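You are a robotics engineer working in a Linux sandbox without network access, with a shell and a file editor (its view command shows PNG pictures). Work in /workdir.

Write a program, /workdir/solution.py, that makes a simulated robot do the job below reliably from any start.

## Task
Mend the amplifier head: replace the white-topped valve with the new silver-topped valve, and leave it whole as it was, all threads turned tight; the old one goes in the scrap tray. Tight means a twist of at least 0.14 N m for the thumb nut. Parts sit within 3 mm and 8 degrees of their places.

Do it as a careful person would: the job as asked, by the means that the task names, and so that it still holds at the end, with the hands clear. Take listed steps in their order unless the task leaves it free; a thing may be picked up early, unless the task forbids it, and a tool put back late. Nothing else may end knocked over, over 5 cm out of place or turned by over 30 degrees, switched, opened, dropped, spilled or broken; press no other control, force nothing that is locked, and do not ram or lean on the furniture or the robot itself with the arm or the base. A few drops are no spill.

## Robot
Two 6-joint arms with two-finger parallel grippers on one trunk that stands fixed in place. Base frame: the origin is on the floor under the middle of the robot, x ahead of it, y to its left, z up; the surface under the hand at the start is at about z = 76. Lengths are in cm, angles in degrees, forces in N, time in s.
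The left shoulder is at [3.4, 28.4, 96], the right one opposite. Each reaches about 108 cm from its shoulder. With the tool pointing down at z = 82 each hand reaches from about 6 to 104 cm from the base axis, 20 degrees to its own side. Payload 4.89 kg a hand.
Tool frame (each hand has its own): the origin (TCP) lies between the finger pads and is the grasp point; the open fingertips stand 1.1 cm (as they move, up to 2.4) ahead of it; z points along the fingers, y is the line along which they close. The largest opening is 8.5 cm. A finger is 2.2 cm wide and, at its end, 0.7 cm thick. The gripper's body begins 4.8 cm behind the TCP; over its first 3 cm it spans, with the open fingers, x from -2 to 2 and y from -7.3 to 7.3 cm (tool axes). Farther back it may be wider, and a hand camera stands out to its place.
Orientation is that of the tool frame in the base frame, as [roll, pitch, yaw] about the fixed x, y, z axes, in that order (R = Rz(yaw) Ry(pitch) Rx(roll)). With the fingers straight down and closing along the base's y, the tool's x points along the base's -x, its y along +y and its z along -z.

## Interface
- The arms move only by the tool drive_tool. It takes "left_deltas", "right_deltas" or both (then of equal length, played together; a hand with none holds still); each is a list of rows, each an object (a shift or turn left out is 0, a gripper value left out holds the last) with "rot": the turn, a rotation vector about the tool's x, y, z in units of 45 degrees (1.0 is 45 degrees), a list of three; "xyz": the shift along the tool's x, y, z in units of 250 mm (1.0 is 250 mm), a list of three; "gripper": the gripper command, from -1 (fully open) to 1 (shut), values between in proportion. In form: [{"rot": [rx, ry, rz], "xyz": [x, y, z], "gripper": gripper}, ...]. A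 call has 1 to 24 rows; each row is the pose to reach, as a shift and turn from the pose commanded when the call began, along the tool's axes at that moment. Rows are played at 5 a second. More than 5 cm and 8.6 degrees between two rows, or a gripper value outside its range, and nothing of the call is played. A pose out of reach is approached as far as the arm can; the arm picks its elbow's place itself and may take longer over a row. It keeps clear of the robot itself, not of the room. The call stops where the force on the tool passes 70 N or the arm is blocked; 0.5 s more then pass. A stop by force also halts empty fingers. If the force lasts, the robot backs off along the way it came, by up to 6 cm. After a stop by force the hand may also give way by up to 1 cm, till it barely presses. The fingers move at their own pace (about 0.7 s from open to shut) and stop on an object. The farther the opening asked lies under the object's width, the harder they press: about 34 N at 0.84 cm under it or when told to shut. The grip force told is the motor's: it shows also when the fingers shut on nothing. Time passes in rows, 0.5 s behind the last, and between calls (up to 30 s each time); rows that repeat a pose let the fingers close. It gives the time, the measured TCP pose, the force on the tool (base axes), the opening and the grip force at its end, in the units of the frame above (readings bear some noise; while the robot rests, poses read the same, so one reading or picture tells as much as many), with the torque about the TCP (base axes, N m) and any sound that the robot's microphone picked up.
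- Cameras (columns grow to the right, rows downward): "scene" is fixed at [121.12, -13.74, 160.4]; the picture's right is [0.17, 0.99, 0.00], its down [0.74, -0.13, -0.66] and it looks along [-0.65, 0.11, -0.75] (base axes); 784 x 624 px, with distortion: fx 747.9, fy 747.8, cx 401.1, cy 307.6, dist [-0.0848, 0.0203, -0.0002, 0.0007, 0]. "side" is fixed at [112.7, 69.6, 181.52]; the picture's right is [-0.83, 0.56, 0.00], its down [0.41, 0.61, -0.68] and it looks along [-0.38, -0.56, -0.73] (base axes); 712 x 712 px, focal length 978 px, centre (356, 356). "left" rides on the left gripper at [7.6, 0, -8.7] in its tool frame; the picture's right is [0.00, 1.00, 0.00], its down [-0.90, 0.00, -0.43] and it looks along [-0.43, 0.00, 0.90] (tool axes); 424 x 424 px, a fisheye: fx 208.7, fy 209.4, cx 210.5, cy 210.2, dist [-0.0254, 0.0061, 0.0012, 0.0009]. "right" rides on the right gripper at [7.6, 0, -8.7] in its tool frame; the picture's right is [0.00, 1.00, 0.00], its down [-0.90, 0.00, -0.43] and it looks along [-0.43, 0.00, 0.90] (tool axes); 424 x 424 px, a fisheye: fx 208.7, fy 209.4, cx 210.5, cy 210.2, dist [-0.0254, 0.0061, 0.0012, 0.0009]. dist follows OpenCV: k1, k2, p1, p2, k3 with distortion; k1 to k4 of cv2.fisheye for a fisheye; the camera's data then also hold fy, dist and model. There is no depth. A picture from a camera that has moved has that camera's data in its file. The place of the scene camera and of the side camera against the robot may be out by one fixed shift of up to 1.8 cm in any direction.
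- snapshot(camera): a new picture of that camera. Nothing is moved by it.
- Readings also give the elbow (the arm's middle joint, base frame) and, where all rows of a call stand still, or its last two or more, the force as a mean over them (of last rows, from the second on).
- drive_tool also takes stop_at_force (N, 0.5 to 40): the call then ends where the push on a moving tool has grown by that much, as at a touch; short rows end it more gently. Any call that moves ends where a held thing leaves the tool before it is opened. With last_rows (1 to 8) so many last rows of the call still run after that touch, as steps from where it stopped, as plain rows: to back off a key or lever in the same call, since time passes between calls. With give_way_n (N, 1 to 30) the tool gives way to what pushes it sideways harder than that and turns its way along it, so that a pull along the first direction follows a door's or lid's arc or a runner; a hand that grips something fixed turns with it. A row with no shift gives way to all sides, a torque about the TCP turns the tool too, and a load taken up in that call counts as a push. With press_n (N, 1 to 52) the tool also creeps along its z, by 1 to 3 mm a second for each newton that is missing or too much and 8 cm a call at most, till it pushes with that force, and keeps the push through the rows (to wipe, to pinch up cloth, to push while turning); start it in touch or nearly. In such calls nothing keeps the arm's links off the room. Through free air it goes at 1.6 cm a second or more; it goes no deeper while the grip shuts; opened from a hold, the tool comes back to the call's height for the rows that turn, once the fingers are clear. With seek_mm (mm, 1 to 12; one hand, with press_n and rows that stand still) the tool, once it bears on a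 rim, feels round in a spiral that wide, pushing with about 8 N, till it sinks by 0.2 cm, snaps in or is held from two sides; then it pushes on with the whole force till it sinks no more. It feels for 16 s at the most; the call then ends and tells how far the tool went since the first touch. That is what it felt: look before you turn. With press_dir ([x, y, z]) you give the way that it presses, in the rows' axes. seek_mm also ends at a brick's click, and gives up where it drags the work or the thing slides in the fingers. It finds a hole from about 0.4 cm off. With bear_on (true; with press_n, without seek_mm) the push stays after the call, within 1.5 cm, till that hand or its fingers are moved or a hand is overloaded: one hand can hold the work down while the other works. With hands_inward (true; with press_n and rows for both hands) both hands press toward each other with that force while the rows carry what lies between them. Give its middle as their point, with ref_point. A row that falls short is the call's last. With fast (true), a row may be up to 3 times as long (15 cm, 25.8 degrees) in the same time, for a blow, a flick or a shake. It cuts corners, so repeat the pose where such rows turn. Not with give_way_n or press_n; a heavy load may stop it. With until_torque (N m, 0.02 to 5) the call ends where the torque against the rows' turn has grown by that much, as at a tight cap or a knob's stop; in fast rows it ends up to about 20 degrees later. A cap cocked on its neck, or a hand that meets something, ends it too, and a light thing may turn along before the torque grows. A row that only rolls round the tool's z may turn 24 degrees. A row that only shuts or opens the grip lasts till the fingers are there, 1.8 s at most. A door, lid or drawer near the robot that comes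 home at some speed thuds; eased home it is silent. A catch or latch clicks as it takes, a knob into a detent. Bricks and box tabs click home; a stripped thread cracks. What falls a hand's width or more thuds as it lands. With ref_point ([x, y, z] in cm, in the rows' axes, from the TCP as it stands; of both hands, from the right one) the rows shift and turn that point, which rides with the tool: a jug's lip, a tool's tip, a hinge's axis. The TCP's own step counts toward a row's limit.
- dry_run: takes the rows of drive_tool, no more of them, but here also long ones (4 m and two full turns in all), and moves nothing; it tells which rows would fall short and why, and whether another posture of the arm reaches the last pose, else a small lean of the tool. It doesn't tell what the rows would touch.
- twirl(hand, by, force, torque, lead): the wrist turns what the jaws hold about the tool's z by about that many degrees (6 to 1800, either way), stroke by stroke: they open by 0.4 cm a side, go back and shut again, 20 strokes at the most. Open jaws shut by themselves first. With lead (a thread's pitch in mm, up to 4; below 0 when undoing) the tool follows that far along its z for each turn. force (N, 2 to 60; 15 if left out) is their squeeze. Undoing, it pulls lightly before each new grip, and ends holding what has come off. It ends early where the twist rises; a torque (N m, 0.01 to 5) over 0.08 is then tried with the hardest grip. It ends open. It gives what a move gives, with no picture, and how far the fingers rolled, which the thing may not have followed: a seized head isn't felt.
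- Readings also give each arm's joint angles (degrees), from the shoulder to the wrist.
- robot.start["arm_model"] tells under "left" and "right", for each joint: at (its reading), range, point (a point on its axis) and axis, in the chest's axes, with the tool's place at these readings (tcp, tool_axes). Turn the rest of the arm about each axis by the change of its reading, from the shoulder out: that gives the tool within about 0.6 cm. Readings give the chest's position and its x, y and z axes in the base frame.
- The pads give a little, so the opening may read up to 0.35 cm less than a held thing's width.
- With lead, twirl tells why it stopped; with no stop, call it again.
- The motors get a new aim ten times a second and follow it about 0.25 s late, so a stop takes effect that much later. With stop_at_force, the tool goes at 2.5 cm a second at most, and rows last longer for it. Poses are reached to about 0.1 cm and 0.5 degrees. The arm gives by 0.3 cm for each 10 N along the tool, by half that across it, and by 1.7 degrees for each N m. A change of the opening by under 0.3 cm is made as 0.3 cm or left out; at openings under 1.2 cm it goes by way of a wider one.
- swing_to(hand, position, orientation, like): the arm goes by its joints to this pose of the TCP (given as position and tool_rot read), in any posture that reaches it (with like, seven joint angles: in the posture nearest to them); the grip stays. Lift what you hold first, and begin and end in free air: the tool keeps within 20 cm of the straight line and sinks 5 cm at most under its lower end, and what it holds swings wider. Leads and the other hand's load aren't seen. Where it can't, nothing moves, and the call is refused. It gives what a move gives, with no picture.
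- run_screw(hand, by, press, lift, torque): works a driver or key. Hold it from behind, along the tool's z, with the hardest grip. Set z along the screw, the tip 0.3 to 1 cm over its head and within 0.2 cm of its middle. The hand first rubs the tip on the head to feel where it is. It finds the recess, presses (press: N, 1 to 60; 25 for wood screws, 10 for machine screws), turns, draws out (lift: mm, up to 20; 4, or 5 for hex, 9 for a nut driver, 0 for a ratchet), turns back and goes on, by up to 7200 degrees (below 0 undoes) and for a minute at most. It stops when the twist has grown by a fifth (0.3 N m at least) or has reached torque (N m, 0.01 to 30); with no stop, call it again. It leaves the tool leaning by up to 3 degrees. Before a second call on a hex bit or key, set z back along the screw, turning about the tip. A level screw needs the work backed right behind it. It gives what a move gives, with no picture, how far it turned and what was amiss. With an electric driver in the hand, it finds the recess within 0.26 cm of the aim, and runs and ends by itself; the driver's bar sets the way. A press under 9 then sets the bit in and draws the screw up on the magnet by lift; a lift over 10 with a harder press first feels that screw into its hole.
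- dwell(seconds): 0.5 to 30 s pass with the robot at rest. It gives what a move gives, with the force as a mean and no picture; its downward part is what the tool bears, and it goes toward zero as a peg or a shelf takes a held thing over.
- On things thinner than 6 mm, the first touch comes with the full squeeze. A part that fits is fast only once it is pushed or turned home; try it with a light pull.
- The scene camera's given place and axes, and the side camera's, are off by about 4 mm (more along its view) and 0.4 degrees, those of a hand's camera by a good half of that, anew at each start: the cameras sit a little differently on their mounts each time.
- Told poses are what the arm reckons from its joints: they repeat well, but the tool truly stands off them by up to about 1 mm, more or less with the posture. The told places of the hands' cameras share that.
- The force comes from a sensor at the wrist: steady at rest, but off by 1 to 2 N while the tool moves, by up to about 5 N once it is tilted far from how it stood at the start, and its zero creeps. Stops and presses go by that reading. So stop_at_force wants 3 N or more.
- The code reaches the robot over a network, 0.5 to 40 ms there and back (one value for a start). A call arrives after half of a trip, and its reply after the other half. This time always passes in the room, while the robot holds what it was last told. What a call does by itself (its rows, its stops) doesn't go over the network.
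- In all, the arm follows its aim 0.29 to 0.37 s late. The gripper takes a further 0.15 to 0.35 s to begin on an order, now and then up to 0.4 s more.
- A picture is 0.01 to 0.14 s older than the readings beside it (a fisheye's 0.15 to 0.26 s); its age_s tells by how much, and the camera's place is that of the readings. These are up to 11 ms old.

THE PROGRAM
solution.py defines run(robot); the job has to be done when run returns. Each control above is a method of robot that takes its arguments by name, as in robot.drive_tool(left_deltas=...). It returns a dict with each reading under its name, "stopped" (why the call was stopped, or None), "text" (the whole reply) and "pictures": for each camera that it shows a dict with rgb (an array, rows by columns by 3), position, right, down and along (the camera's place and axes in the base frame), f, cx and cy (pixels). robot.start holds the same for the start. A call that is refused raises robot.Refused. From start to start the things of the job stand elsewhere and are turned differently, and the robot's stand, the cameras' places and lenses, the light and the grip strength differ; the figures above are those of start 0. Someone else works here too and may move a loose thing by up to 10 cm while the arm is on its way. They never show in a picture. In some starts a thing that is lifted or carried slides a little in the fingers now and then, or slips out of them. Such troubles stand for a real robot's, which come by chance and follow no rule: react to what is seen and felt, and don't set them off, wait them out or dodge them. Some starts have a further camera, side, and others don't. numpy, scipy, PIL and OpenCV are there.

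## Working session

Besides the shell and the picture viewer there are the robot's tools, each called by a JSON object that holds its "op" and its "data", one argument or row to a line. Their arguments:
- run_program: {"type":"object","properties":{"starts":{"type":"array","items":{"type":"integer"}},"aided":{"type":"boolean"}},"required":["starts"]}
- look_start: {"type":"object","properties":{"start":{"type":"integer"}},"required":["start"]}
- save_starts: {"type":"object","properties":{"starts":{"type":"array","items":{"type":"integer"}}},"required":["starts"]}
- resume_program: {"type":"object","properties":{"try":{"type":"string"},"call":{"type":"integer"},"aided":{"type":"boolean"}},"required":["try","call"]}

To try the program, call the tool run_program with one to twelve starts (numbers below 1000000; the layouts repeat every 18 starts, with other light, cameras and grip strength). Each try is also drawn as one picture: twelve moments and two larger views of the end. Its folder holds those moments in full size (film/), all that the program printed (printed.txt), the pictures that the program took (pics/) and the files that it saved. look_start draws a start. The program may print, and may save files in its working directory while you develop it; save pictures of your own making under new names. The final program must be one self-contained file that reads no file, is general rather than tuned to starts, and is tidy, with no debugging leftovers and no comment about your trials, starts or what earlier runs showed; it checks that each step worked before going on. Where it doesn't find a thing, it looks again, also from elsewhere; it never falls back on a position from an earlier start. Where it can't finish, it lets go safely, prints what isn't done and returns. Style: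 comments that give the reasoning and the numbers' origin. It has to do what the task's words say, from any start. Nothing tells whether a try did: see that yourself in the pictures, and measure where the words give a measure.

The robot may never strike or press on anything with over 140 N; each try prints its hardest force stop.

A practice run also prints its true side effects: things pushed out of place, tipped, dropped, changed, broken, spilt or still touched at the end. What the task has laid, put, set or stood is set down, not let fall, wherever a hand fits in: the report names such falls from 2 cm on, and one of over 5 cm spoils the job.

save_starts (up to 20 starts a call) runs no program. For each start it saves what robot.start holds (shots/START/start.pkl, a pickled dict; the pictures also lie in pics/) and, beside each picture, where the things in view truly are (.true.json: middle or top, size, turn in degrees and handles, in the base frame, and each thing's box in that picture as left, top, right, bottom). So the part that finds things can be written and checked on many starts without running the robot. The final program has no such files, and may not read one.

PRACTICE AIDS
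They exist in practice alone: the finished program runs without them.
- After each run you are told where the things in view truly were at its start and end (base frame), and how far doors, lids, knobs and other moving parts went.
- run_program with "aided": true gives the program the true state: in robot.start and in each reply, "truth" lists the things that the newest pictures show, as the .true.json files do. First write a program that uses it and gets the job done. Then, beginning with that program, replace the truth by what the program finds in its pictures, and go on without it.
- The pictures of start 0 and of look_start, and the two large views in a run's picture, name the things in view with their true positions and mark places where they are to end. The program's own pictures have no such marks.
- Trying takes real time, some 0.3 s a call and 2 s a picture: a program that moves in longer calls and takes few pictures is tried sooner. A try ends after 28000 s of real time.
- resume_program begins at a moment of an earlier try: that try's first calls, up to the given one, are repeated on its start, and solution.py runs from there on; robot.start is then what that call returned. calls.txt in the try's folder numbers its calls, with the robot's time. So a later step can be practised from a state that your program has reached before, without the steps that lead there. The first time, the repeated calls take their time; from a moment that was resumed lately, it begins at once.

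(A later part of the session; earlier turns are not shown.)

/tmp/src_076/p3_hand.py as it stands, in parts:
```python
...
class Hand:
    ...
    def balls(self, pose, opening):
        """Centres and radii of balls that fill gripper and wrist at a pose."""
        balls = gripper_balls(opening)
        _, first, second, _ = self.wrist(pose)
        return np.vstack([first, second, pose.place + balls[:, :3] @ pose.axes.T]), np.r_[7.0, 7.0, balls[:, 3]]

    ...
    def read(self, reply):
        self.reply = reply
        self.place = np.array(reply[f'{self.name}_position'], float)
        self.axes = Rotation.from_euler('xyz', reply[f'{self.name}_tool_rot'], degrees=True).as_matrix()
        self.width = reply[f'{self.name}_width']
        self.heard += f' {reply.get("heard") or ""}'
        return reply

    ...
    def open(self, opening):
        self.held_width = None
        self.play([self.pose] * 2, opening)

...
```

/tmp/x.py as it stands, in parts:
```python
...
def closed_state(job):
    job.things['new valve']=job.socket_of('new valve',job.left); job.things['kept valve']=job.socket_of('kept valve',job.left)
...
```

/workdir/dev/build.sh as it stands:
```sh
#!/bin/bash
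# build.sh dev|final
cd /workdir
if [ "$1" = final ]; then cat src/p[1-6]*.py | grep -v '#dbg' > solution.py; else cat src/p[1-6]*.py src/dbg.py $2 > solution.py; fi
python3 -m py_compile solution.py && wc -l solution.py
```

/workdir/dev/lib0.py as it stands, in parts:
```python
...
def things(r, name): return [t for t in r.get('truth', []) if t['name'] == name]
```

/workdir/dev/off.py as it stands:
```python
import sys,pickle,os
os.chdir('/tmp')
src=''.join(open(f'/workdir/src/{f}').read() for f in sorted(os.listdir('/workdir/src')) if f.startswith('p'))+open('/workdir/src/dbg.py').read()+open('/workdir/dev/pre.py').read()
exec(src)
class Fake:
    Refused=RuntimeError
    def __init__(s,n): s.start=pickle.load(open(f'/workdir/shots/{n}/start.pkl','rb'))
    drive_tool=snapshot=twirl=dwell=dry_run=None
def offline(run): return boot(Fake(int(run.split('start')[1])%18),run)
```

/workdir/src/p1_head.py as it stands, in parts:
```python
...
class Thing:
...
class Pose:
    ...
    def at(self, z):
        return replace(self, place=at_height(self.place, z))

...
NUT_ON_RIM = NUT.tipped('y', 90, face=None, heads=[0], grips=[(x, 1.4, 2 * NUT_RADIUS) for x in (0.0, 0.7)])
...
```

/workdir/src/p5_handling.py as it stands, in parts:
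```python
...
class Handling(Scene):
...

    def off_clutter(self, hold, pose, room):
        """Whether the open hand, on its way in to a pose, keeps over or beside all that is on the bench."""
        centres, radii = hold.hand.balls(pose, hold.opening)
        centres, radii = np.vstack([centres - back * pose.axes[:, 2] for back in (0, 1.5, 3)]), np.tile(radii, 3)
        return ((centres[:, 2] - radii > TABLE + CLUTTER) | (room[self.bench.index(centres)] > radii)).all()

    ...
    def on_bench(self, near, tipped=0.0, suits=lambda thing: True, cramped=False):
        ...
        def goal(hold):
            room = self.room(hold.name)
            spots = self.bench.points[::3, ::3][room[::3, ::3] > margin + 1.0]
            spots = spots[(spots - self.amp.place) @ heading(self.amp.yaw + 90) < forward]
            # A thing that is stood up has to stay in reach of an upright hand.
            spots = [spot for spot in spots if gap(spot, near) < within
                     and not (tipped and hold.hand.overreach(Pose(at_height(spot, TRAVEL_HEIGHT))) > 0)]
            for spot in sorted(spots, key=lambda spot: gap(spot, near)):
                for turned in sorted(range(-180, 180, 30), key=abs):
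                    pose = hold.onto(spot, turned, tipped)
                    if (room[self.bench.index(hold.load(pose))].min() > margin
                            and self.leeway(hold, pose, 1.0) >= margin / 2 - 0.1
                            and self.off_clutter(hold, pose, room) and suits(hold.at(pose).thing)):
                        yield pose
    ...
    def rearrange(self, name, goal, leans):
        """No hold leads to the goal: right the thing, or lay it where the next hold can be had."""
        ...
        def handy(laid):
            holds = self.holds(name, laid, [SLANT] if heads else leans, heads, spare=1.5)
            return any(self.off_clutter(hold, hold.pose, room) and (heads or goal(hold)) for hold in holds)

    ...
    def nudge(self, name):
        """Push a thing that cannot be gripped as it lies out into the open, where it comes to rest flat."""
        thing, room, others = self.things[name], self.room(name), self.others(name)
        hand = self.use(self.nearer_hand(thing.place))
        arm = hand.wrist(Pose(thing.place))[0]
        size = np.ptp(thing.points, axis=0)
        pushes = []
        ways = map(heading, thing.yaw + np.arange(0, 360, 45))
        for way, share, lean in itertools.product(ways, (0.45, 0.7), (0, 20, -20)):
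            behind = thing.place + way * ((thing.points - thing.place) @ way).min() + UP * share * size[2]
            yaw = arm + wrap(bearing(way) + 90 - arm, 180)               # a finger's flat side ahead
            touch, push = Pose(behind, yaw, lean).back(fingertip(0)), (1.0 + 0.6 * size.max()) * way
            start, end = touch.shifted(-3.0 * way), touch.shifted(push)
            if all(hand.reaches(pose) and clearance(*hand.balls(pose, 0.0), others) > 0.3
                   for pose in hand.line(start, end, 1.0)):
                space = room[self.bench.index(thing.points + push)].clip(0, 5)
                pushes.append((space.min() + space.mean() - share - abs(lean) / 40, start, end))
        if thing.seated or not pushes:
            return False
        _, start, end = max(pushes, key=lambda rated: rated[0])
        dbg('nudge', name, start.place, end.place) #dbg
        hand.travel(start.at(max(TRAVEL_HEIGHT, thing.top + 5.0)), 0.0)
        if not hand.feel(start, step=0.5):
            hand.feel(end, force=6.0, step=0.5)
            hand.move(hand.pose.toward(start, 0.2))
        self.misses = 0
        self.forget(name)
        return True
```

View /tmp/n.png

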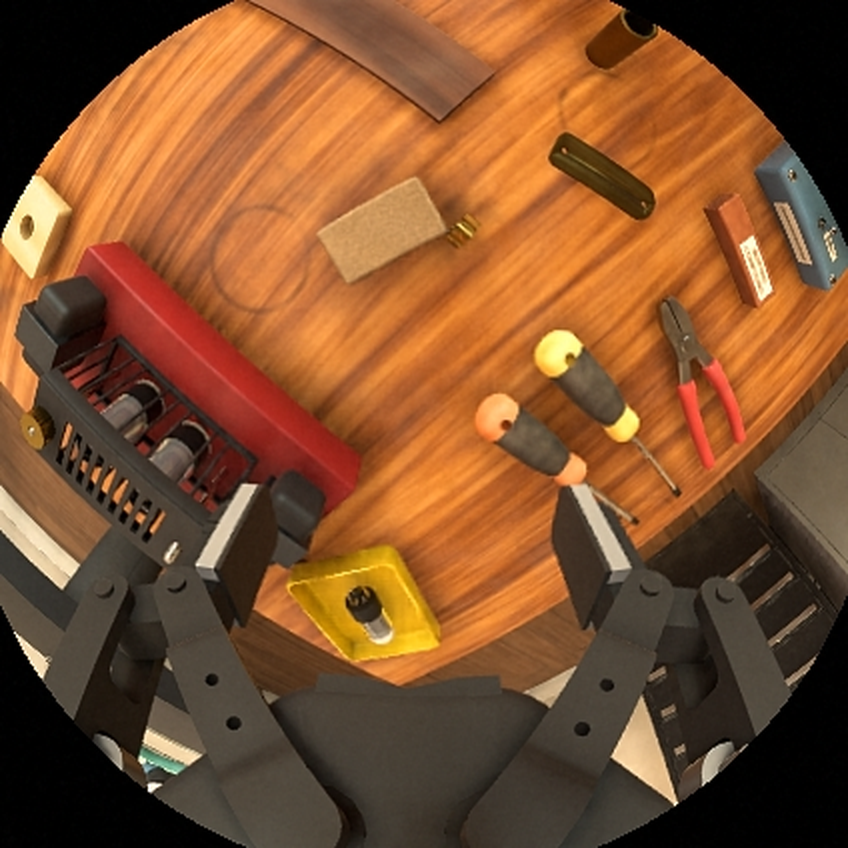

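```bash
cd /workdir; cp -r src /tmp/src_078; python3 - <<'E'
def sub(f,a,b,n=1):
    s=open(f).read(); assert s.count(a)==n,(f,a,s.count(a)); open(f,'w').write(s.replace(a,b))
f='src/p5_handling.py'
sub(f,'''    def off_clutter(self, hold, pose, room):
        """Whether the open hand, on its way in to a pose, keeps over or beside all that is on the bench."""
        centres, radii = hold.hand.balls(pose, hold.opening)
''','''    def off_clutter(self, hand, pose, opening, room):
        """Whether a hand, on its way in to a pose, keeps over or beside all that is on the bench."""
        centres, radii = hand.balls(pose, opening)
''')
sub(f,'''                            and self.off_clutter(hold, pose, room) and suits(hold.at(pose).thing)):''','''                            and self.off_clutter(hold.hand, pose, hold.opening, room) and suits(hold.at(pose).thing)):''')
sub(f,'''            return any(self.off_clutter(hold, hold.pose, room) and (heads or goal(hold)) for hold in holds)''','''            return any(self.off_clutter(hold.hand, hold.pose, hold.opening, room) and (heads or goal(hold))
                       for hold in holds)''')
sub(f,'''                pushes.append((space.min() + space.mean() - share - abs(lean) / 40, start, end))
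''','''                merit = space.min() + space.mean() - share - abs(lean) / 40
                pushes.append((self.off_clutter(hand, start, 0.0, room), merit, start, end))
''')
sub(f,'''        _, start, end = max(pushes, key=lambda rated: rated[0])
''','''        *_, start, end = max(pushes, key=lambda rated: rated[:2])
''')
E
awk 'length>120 && !/#dbg/' src/p*.py
cat > /tmp/nt.py <<'E'
exec(open('/workdir/dev/off.py').read())
job=offline('078_start185'); closed_state(job)
class Moved(Exception): pass
job.use=lambda h:h
def tr(*a,**k): raise Moved(a[0])
for h in job.hands: h.can_carry=lambda *a:True; h.travel=tr
def take(hold): raise Moved(('grip',hold.hand.name,hold.pose))
job.take=take
_d=dbg
def dbg(*a,**k): print(*a)
for p,y in (((95.75,-6.34),92),((95.8,-6.31),91.6),((95.81,-6.28),89)):
    job.things['right nut']=Thing(NUT_ON_RIM,np.array([*p,76.]),y)
    try: print(job.nudge('right nut'))
    except Moved as m: pass
    try: print(job.rearrange('right nut',job.onto_shelf,[0]))
    except Moved as m: print(m)
E
python3 /tmp/nt.py
```

```text
nudge right nut [95.07 -9.92 79.2 ] [94.88 -4.58 79.2 ]
nudge right nut [95.07 -9.92 79.2 ] [94.88 -4.58 79.2 ]
Pose(place=array([95.07, -9.92, 95.2 ]), yaw=2.0000000000000107, lean=-20)
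nudge right nut [95.1  -9.88 79.2 ] [94.95 -4.55 79.2 ]
nudge right nut [95.1  -9.88 79.2 ] [94.95 -4.55 79.2 ]
Pose(place=array([95.1 , -9.88, 95.2 ]), yaw=1.6000000000000387, lean=-20)
nudge right nut [94.94 -9.82 79.2 ] [95.04 -4.48 79.2 ]
('grip', 'right', Pose(place=array([95.79, -7.45, 78.57]), yaw=-90.99999999999999, lean=45.0))
```

```bash
cd /workdir; dev/build.sh final; cp solution.py /tmp/final3.py; grep -c dbg solution.py; python3 -m pyflakes solution.py 2>&1 | head; dev/build.sh dev
```

```text
1722 solution.py
0
python3.13: No module named pyflakes
1826 solution.py
```

{"op": "run_program", "data": {
  "starts": [199,200,201,202,203,204,205,206,207,208,209,210]
}}

```text
start 199: the program ran to its end; ended at 1110 s after 419 calls; force stops 0; side effects: none; picture: runs/079_start199/film.png
truly, at the start (base frame, cm): valve cage middle [83.5, 5.0, 85.0], turned -90.0 degrees; silver-topped valve middle [83.5, 7.2, 84.2], turned -90.0 degrees; silver-topped valve middle [70.2, 24.6, 77.6], turned -163.0 degrees; thumb nut middle [83.5, 10.4, 89.5], turned -90.0 degrees; thumb nut middle [83.5, -0.4, 89.5], turned -90.0 degrees; white-topped valve middle [83.5, 2.8, 84.2], turned -90.0 degrees; scrap top [83.7, -19.8, 76.4], turned -55.0 degrees; valve holder middle [78.3, 29.1, 77.0], turned -85.0 degrees
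truly, at the end (base frame, cm): valve cage middle [83.5, 4.9, 85.0], turned -90.0 degrees; silver-topped valve middle [83.5, 7.2, 84.2], turned -90.0 degrees; silver-topped valve middle [83.5, 2.8, 84.2], turned 52.0 degrees; thumb nut middle [83.5, 10.4, 89.5], turned -140.0 degrees; thumb nut middle [83.5, -0.4, 89.5], turned 172.0 degrees; white-topped valve middle [83.1, -20.5, 77.9], turned -159.0 degrees; scrap top [83.7, -19.8, 76.4], turned -55.0 degrees
Done: the new valve is home, the old one is in the tray, and both nuts are tight.

start 200: the program ran to its end; ended at 1057 s after 429 calls; force stops 0; side effects: none; picture: runs/079_start200/film.png
truly, at the start (base frame, cm): valve cage middle [78.5, -5.0, 85.0], turned -90.0 degrees; silver-topped valve middle [78.5, -2.8, 84.2], turned -90.0 degrees; silver-topped valve middle [73.7, 17.5, 77.5], turned -52.0 degrees; thumb nut middle [78.5, 0.4, 89.5], turned -90.0 degrees; thumb nut middle [78.5, -10.4, 89.5], turned -90.0 degrees; white-topped valve middle [78.5, -7.2, 84.2], turned -90.0 degrees; scrap top [79.1, -32.6, 76.4], turned -128.0 degrees; valve holder middle [67.4, 20.8, 77.0], turned -76.0 degrees; amp head middle [77.8, -5.0, 83.1], turned -90.0 degrees
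truly, at the end (base frame, cm): valve cage middle [78.5, -5.1, 85.0], turned -90.0 degrees; silver-topped valve middle [78.5, -2.8, 84.2], turned -90.0 degrees; silver-topped valve middle [78.5, -7.2, 84.2], turned -80.0 degrees; thumb nut middle [78.5, 0.4, 89.5], turned -67.0 degrees; thumb nut middle [78.5, -10.4, 89.5], turned -66.0 degrees; white-topped valve middle [79.3, -33.8, 78.0], turned -137.0 degrees; scrap top [79.1, -32.6, 76.4], turned -128.0 degrees
Done: the new valve is home, the old one is in the tray, and both nuts are tight.

start 201: the program ran to its end; ended at 1050 s after 428 calls; force stops 0; side effects: none; picture: runs/079_start201/film.png
truly, at the start (base frame, cm): valve cage middle [68.5, -5.0, 85.0], turned -90.0 degrees; silver-topped valve middle [68.5, -2.8, 84.2], turned -90.0 degrees; silver-topped valve middle [69.5, 27.1, 77.6], turned 137.0 degrees; thumb nut middle [68.5, 0.4, 89.5], turned -90.0 degrees; thumb nut middle [68.5, -10.4, 89.5], turned -90.0 degrees; white-topped valve middle [68.5, -7.2, 84.2], turned -90.0 degrees; scrap top [71.0, -32.5, 76.4], turned -73.0 degrees; valve holder middle [69.0, 18.5, 77.0], turned -90.0 degrees; scrap tray middle [71.0, -32.5, 77.4], turned -73.0 degrees; amp head middle [67.8, -5.0, 83.1], turned -90.0 degrees; cross screwdriver middle [85.0, -31.0, 77.5], turned -82.0 degrees
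truly, at the end (base frame, cm): valve cage middle [68.5, -5.1, 85.0], turned -90.0 degrees; silver-topped valve middle [68.5, -2.8, 84.2], turned -90.0 degrees; silver-topped valve middle [68.5, -7.2, 84.2], turned -4.0 degrees; thumb nut middle [68.5, 0.4, 89.5], turned -26.0 degrees; thumb nut middle [68.5, -10.4, 89.5], turned -126.0 degrees; white-topped valve middle [71.2, -32.6, 78.0], turned -20.0 degrees; scrap top [71.0, -32.5, 76.4], turned -73.0 degrees; scrap tray middle [71.0, -32.5, 77.4], turned -73.0 degrees
Done: the new valve is home, the old one is in the tray, and both nuts are tight.

start 202: the program ran to its end; ended at 1037 s after 431 calls; force stops 0; side effects: none; picture: runs/079_start202/film.png
truly, at the start (base frame, cm): valve cage middle [53.5, 0.0, 85.0], turned -90.0 degrees; silver-topped valve middle [53.5, 2.2, 84.2], turned -90.0 degrees; silver-topped valve middle [58.0, 30.4, 77.6], turned -127.0 degrees; thumb nut middle [53.5, 5.4, 89.5], turned -90.0 degrees; thumb nut middle [53.5, -5.4, 89.5], turned -90.0 degrees; white-topped valve middle [53.5, -2.2, 84.2], turned -90.0 degrees; scrap top [48.2, -28.1, 76.4], turned -63.0 degrees; cross screwdriver middle [70.0, -26.0, 77.5], turned -82.0 degrees; flat screwdriver middle [75.5, -26.0, 77.5], turned -86.0 degrees; valve holder middle [54.0, 23.5, 77.0], turned -90.0 degrees; scrap tray middle [48.2, -28.1, 77.4], turned -63.0 degrees; amp head middle [52.8, 0.0, 83.1], turned -90.0 degrees; sanding block middle [72.0, -3.0, 77.3], turned -20.0 degrees; pliers middle [83.8, -28.0, 76.8], turned 85.0 degrees; brass control plate middle [86.0, -10.0, 76.1], turned -70.0 degrees; buffing compound bar middle [92.5, -21.0, 77.1], turned -96.0 degrees
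truly, at the end (base frame, cm): valve cage middle [53.5, 0.0, 85.0], turned -90.0 degrees; silver-topped valve middle [53.5, 2.2, 84.2], turned -90.0 degrees; silver-topped valve middle [53.5, -2.2, 84.2], turned 131.0 degrees; thumb nut middle [53.5, 5.4, 89.5], turned -75.0 degrees; thumb nut middle [53.5, -5.4, 89.5], turned 175.0 degrees; white-topped valve middle [48.3, -28.6, 78.0], turned -12.0 degrees; scrap top [48.2, -28.1, 76.4], turned -63.0 degrees; scrap tray middle [48.2, -28.1, 77.4], turned -63.0 degrees; valve holder middle [54.0, 23.5, 77.0], turned -90.0 degrees; guitar pick middle [68.1, 60.8, 76.1], turned 60.0 degrees; buffing cloth middle [75.3, 37.8, 76.3], its own corners [[64.6, 47.4, 76.3], [65.4, 27.8, 76.3], [85.3, 28.5, 76.3], [84.5, 48.2, 76.3]], 100% lying open; cross screwdriver middle [70.0, -26.0, 77.5], turned -82.0 degrees
Done: the new valve is home, the old one is in the tray, and both nuts are tight.

start 203: the program ran to its end; ended at 1067 s after 397 calls; force stops 0; side effects: none; picture: runs/079_start203/film.png
truly, at the start (base frame, cm): valve cage middle [73.5, 0.0, 85.0], turned -90.0 degrees; silver-topped valve middle [73.5, 2.2, 84.2], turned -90.0 degrees; silver-topped valve middle [74.0, 32.5, 77.5], turned -36.0 degrees; thumb nut middle [73.5, 5.4, 89.5], turned -90.0 degrees; thumb nut middle [73.5, -5.4, 89.5], turned -90.0 degrees; white-topped valve middle [73.5, -2.2, 84.2], turned -90.0 degrees; scrap top [66.3, -24.6, 76.4], turned -115.0 degrees; scrap tray middle [66.3, -24.6, 77.4], turned -115.0 degrees; valve holder middle [74.0, 23.5, 77.0], turned -90.0 degrees; amp head middle [72.8, 0.0, 83.1], turned -90.0 degrees
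truly, at the end (base frame, cm): valve cage middle [73.5, 0.0, 85.0], turned -90.0 degrees; silver-topped valve middle [73.5, 2.2, 84.2], turned -90.0 degrees; silver-topped valve middle [73.5, -2.2, 84.2], turned -33.0 degrees; thumb nut middle [73.5, 5.4, 89.5], turned -126.0 degrees; thumb nut middle [73.5, -5.4, 89.5], turned -149.0 degrees; white-topped valve middle [66.2, -24.9, 78.0], turned -142.0 degrees; scrap top [66.3, -24.6, 76.4], turned -115.0 degrees; scrap tray middle [66.3, -24.6, 77.4], turned -115.0 degrees
Done: the new valve is home, the old one is in the tray, and both nuts are tight.

start 204: the program ran to its end; ended at 1061 s after 403 calls; force stops 0; side effects: none; picture: runs/079_start204/film.png
truly, at the start (base frame, cm): valve cage middle [63.5, 0.0, 85.0], turned -90.0 degrees; silver-topped valve middle [63.5, 2.2, 84.2], turned -90.0 degrees; silver-topped valve middle [70.0, 29.0, 77.6], turned -145.0 degrees; thumb nut middle [63.5, 5.4, 89.5], turned -90.0 degrees; thumb nut middle [63.5, -5.4, 89.5], turned -90.0 degrees; white-topped valve middle [63.5, -2.2, 84.2], turned -90.0 degrees; scrap top [55.8, -26.3, 76.4], turned -74.0 degrees; valve holder middle [64.0, 23.5, 77.0], turned -90.0 degrees; scrap tray middle [55.8, -26.3, 77.4], turned -74.0 degrees; amp head middle [62.8, 0.0, 83.1], turned -90.0 degrees; buffing cloth middle [85.3, 37.8, 76.3], its own corners [[74.6, 47.5, 76.3], [75.4, 27.8, 76.3], [95.3, 28.5, 76.3], [94.5, 48.2, 76.3]], 100% lying open
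truly, at the end (base frame, cm): valve cage middle [63.4, -0.1, 85.0], turned -90.0 degrees; silver-topped valve middle [63.5, 2.2, 84.2], turned -90.0 degrees; silver-topped valve middle [63.5, -2.2, 84.2], turned 176.0 degrees; thumb nut middle [63.5, 5.4, 89.5], turned -68.0 degrees; thumb nut middle [63.5, -5.4, 89.5], turned -57.0 degrees; white-topped valve middle [55.0, -26.1, 77.9], turned -171.0 degrees; scrap top [55.8, -26.3, 76.4], turned -74.0 degrees; scrap tray middle [55.8, -26.3, 77.4], turned -74.0 degrees; valve holder middle [64.0, 23.5, 77.0], turned -90.0 degrees
Done: the new valve is home, the old one is in the tray, and both nuts are tight.

start 205: the program ran to its end; ended at 995 s after 411 calls; force stops 0; side effects: none; picture: runs/079_start205/film.png
truly, at the start (base frame, cm): valve cage middle [63.5, 0.0, 85.0], turned -90.0 degrees; silver-topped valve middle [63.5, 2.2, 84.2], turned -90.0 degrees; silver-topped valve middle [53.4, 23.0, 77.5], turned 172.0 degrees; thumb nut middle [63.5, 5.4, 89.5], turned -90.0 degrees; thumb nut middle [63.5, -5.4, 89.5], turned -90.0 degrees; white-topped valve middle [63.5, -2.2, 84.2], turned -90.0 degrees; scrap top [69.6, -28.9, 76.4], turned -87.0 degrees; valve holder middle [59.8, 26.5, 77.0], turned -95.0 degrees; amp head middle [62.8, 0.0, 83.1], turned -90.0 degrees; scrap tray middle [69.6, -28.9, 77.4], turned -87.0 degrees; cross screwdriver middle [80.0, -26.0, 77.5], turned -82.0 degrees
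truly, at the end (base frame, cm): valve cage middle [63.5, 0.0, 85.0], turned -90.0 degrees; silver-topped valve middle [63.5, 2.2, 84.2], turned -90.0 degrees; silver-topped valve middle [63.5, -2.2, 84.2], turned 170.0 degrees; thumb nut middle [63.5, 5.4, 89.5], turned -50.0 degrees; thumb nut middle [63.5, -5.4, 89.5], turned -119.0 degrees; white-topped valve middle [70.5, -29.3, 78.0], turned -6.0 degrees; scrap top [69.6, -28.9, 76.4], turned -87.0 degrees; valve holder middle [59.8, 26.5, 77.0], turned -95.0 degrees; scrap tray middle [69.6, -28.9, 77.4], turned -87.0 degrees
Done: the new valve is home, the old one is in the tray, and both nuts are tight.

start 206: the program ran to its end; ended at 1108 s after 463 calls; force stops 0; side effects: none; picture: runs/079_start206/film.png
truly, at the start (base frame, cm): valve cage middle [78.5, -5.0, 85.0], turned -90.0 degrees; silver-topped valve middle [78.5, -2.8, 84.2], turned -90.0 degrees; silver-topped valve middle [70.6, 14.4, 77.6], turned 157.0 degrees; thumb nut middle [78.5, 0.4, 89.5], turned -90.0 degrees; thumb nut middle [78.5, -10.4, 89.5], turned -90.0 degrees; white-topped valve middle [78.5, -7.2, 84.2], turned -90.0 degrees; scrap top [77.0, -31.3, 76.4], turned -71.0 degrees
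truly, at the end (base frame, cm): valve cage middle [78.5, -5.1, 85.0], turned -90.0 degrees; silver-topped valve middle [78.5, -2.8, 84.2], turned -90.0 degrees; silver-topped valve middle [78.5, -7.2, 84.2], turned -66.0 degrees; thumb nut middle [78.5, 0.4, 89.5], turned -32.0 degrees; thumb nut middle [78.5, -10.4, 89.5], turned -129.0 degrees; white-topped valve middle [77.9, -31.4, 77.9], turned 9.0 degrees; scrap top [77.0, -31.3, 76.4], turned -71.0 degrees
Done: the new valve is home, the old one is in the tray, and both nuts are tight.

start 207: the program ran to its end; ended at 1090 s after 430 calls; force stops 0; side effects: none; picture: runs/079_start207/film.png
truly, at the start (base frame, cm): valve cage middle [78.5, -5.0, 85.0], turned -90.0 degrees; silver-topped valve middle [78.5, -2.8, 84.2], turned -90.0 degrees; silver-topped valve middle [84.1, 20.7, 77.6], turned -179.0 degrees; thumb nut middle [78.5, 0.4, 89.5], turned -90.0 degrees; thumb nut middle [78.5, -10.4, 89.5], turned -90.0 degrees; white-topped valve middle [78.5, -7.2, 84.2], turned -90.0 degrees; scrap top [82.9, -27.8, 76.4], turned -88.0 degrees; scrap tray middle [82.9, -27.8, 77.4], turned -88.0 degrees
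truly, at the end (base frame, cm): valve cage middle [78.5, -5.0, 85.0], turned -90.0 degrees; silver-topped valve middle [78.5, -2.8, 84.2], turned -90.0 degrees; silver-topped valve middle [78.5, -7.2, 84.2], turned 4.0 degrees; thumb nut middle [78.5, 0.4, 89.5], turned -51.0 degrees; thumb nut middle [78.5, -10.4, 89.5], turned -97.0 degrees; white-topped valve middle [83.3, -28.4, 78.0], turned -8.0 degrees; scrap top [82.9, -27.8, 76.4], turned -88.0 degrees
truly, parts that move: polisher switch turns from -24 (shut) to 24 (open) degrees: -24 at the start, -24 to -24 on the way, -24 at the end
Done: the new valve is home, the old one is in the tray, and both nuts are tight.

start 208: the program ran to its end; ended at 1072 s after 444 calls; force stops 0; side effects: none; picture: runs/079_start208/film.png
truly, at the start (base frame, cm): valve cage middle [78.5, 5.0, 85.0], turned -90.0 degrees; silver-topped valve middle [78.5, 7.2, 84.2], turned -90.0 degrees; silver-topped valve middle [80.9, 25.4, 77.5], turned -171.0 degrees; thumb nut middle [78.5, 10.4, 89.5], turned -90.0 degrees; thumb nut middle [78.5, -0.4, 89.5], turned -90.0 degrees; white-topped valve middle [78.5, 2.8, 84.2], turned -90.0 degrees; scrap top [75.5, -22.1, 76.4], turned -87.0 degrees; scrap tray middle [75.5, -22.1, 77.4], turned -87.0 degrees; amp head middle [77.8, 5.0, 83.1], turned -90.0 degrees; valve holder middle [76.4, 31.1, 77.0], turned -105.0 degrees
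truly, at the end (base frame, cm): valve cage middle [78.5, 5.0, 85.0], turned -90.0 degrees; silver-topped valve middle [78.5, 7.2, 84.2], turned -90.0 degrees; silver-topped valve middle [78.5, 2.8, 84.2], turned -54.0 degrees; thumb nut middle [78.5, 10.4, 89.5], turned -48.0 degrees; thumb nut middle [78.5, -0.4, 89.5], turned 167.0 degrees; white-topped valve middle [76.2, -22.8, 77.9], turned -6.0 degrees; scrap top [75.5, -22.1, 76.4], turned -87.0 degrees
Done: the new valve is home, the old one is in the tray, and both nuts are tight.

start 209: the program ran to its end; ended at 1065 s after 412 calls; force stops 0; side effects: none; picture: runs/079_start209/film.png
truly, at the start (base frame, cm): valve cage middle [83.5, -5.0, 85.0], turned -90.0 degrees; silver-topped valve middle [83.5, -2.8, 84.2], turned -90.0 degrees; silver-topped valve middle [75.3, 17.6, 77.5], turned -165.0 degrees; thumb nut middle [83.5, 0.4, 89.5], turned -90.0 degrees; thumb nut middle [83.5, -10.4, 89.5], turned -90.0 degrees; white-topped valve middle [83.5, -7.2, 84.2], turned -90.0 degrees; scrap top [88.7, -31.6, 76.4], turned -81.0 degrees; amp head middle [82.8, -5.0, 83.1], turned -90.0 degrees; scrap tray middle [88.7, -31.6, 77.4], turned -81.0 degrees; valve holder middle [84.0, 18.5, 77.0], turned -90.0 degrees
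truly, at the end (base frame, cm): valve cage middle [83.5, -5.0, 85.0], turned -90.0 degrees; silver-topped valve middle [83.5, -2.8, 84.2], turned -90.0 degrees; silver-topped valve middle [83.5, -7.2, 84.2], turned -44.0 degrees; thumb nut middle [83.5, 0.4, 89.5], turned -65.0 degrees; thumb nut middle [83.5, -10.4, 89.5], turned -112.0 degrees; white-topped valve middle [87.9, -31.9, 77.9], turned -175.0 degrees; scrap top [88.7, -31.6, 76.4], turned -81.0 degrees
truly, parts that move: amp volume knob turns from 0 (shut) to 300 (open) degrees: 0 at the start, 0 to 0 on the way, 0 at the end; polisher switch turns from -24 (shut) to 24 (open) degrees: -24 at the start, -24 to -24 on the way, -24 at the end
Done: the new valve is home, the old one is in the tray, and both nuts are tight.

start 210: the program ran to its end; ended at 1022 s after 417 calls; force stops 0; side effects: none; picture: runs/079_start210/film.png
truly, at the start (base frame, cm): valve cage middle [68.5, 10.0, 85.0], turned -90.0 degrees; silver-topped valve middle [68.5, 12.2, 84.2], turned -90.0 degrees; silver-topped valve middle [70.5, 42.0, 77.6], turned 136.0 degrees; thumb nut middle [68.5, 15.4, 89.5], turned -90.0 degrees; thumb nut middle [68.5, 4.6, 89.5], turned -90.0 degrees; white-topped valve middle [68.5, 7.8, 84.2], turned -90.0 degrees; scrap top [62.7, -17.8, 76.4], turned -62.0 degrees; scrap tray middle [62.7, -17.8, 77.4], turned -62.0 degrees; valve holder middle [69.0, 33.5, 77.0], turned -90.0 degrees
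truly, at the end (base frame, cm): valve cage middle [68.5, 10.1, 85.0], turned -90.0 degrees; silver-topped valve middle [68.5, 12.2, 84.2], turned -90.0 degrees; silver-topped valve middle [68.5, 7.8, 84.2], turned -166.0 degrees; thumb nut middle [68.5, 15.4, 89.5], turned -58.0 degrees; thumb nut middle [68.5, 4.6, 89.5], turned -94.0 degrees; white-topped valve middle [63.2, -18.7, 78.0], turned -80.0 degrees; scrap top [62.7, -17.8, 76.4], turned -62.0 degrees; valve holder middle [69.0, 33.5, 77.0], turned -90.0 degrees
Done: the new valve is home, the old one is in the tray, and both nuts are tight.
```

```bash
cd /workdir; ls; grep -E "LOST|again|thud|nudge|Traceback" runs/079_start*/log.txt | head -40; cat dev/build.sh
```

```text
__pycache__
dev
old1
pics
runs
shots
solution.py
src
start0
runs/079_start199/log.txt:!386 [929] r 4x [83.35 -0.44 92.7 ] 90 -0 err [ 0.16  0.01 -0.58] o=None w=2.05 gf=39.7 f=[0.7, -0.3, 1.8] m=0.0 press_n=6 seek_mm=4 the right tool went since the first touch=(0.18 0.02 -0.58) stopped in row 4 (right hand)=it sank and bears again, or is held from two sides; the commanded pose is now the measured one stopped in row 4 (right hand): it sank and bears again, or is held from two sides; the commanded pose is now the measured one
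runs/079_start200/log.txt:!291 [632] r 4x [78.38 -5.13 89.84] 91 -1 err [ 0.09 -0.03 -1.16] o=None w=5.54 gf=33.4 f=[-1.0, 0.3, 2.6] m=0.02 press_n=10 seek_mm=5 the right tool went since the first touch=(0.10 -0.03 -1.15) stopped in row 4 (right hand)=it sank and bears again, or is held from two sides; the commanded pose is now the measured one stopped in row 4 (right hand): it sank and bears again, or is held from two sides; the commanded pose is now the measured one
runs/079_start200/log.txt:!334 [724] l 4x [78.66  0.43 92.65] -90 -0 err [-0.16  0.01 -0.58] o=None w=2.21 gf=34.2 f=[-0.3, -1.0, 0.7] m=0.0 press_n=6 seek_mm=4 the left tool went since the first touch=(-0.15 -0.01 -0.58) stopped in row 4 (left hand)=it sank and bears again, or is held from two sides; the commanded pose is now the measured one stopped in row 4 (left hand): it sank and bears again, or is held from two sides; the commanded pose is now the measured one
runs/079_start201/log.txt:!272 [584] l 4x [68.49 -7.32 88.39] 90 -0 err [ 0.02  0.21 -0.84] o=None w=2.84 gf=34.8 f=[-0.3, 0.5, 0.6] m=0.0 press_n=10 seek_mm=5 the left tool went since the first touch=(0.04 0.22 -0.85) stopped in row 4 (left hand)=it sank and bears again, or is held from two sides; the commanded pose is now the measured one stopped in row 4 (left hand): it sank and bears again, or is held from two sides; the commanded pose is now the measured one
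runs/079_start205/log.txt:!370 [847] r 4x [63.52 -5.47 92.42] 90 -0 err [-0.05 -0.02 -0.29] o=None w=2.18 gf=40.6 f=[0.9, 0.3, 1.2] m=0.05 press_n=6 seek_mm=4 the right tool went since the first touch=(-0.01 -0.01 0.00) stopped in row 4 (right hand)=it sank and bears again, or is held from two sides; the commanded pose is now the measured one stopped in row 4 (right hand): it sank and bears again, or is held from two sides; the commanded pose is now the measured one
runs/079_start206/log.txt:*239 [523] LOST left [71.27 16.4  84.49] 0.00
runs/079_start206/log.txt:*239 [523] again new valve it has slipped out of the fingers
runs/079_start206/log.txt:!316 [674] r 4x [78.39 -4.96 89.84] 91 -1 err [-0.15  0.02 -0.46] o=None w=5.56 gf=32.5 f=[-0.1, 0.8, -0.8] m=-0.01 press_n=10 seek_mm=5 the right tool went since the first touch=(-0.13 0.03 -0.45) stopped in row 4 (right hand)=it sank and bears again, or is held from two sides; the commanded pose is now the measured one stopped in row 4 (right hand): it sank and bears again, or is held from two sides; the commanded pose is now the measured one
runs/079_start206/log.txt:*324 [691] again cage the cage does not go down over the valves and the studs
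runs/079_start206/log.txt:!340 [722] r 4x [78.37 -4.94 89.81] 91 -1 err [ 0.11 -0.04 -1.38] o=None w=5.56 gf=32.7 f=[0.9, -1.1, 1.2] m=-0.01 press_n=10 seek_mm=5 the right tool went since the first touch=(0.10 -0.05 -1.39) stopped in row 4 (right hand)=it sank and bears again, or is held from two sides; the commanded pose is now the measured one stopped in row 4 (right hand): it sank and bears again, or is held from two sides; the commanded pose is now the measured one
#!/bin/bash
# build.sh dev|final
cd /workdir
if [ "$1" = final ]; then cat src/p[1-6]*.py | grep -v '#dbg' > solution.py; else cat src/p[1-6]*.py src/dbg.py $2 > solution.py; fi
python3 -m py_compile solution.py && wc -l solution.py
```

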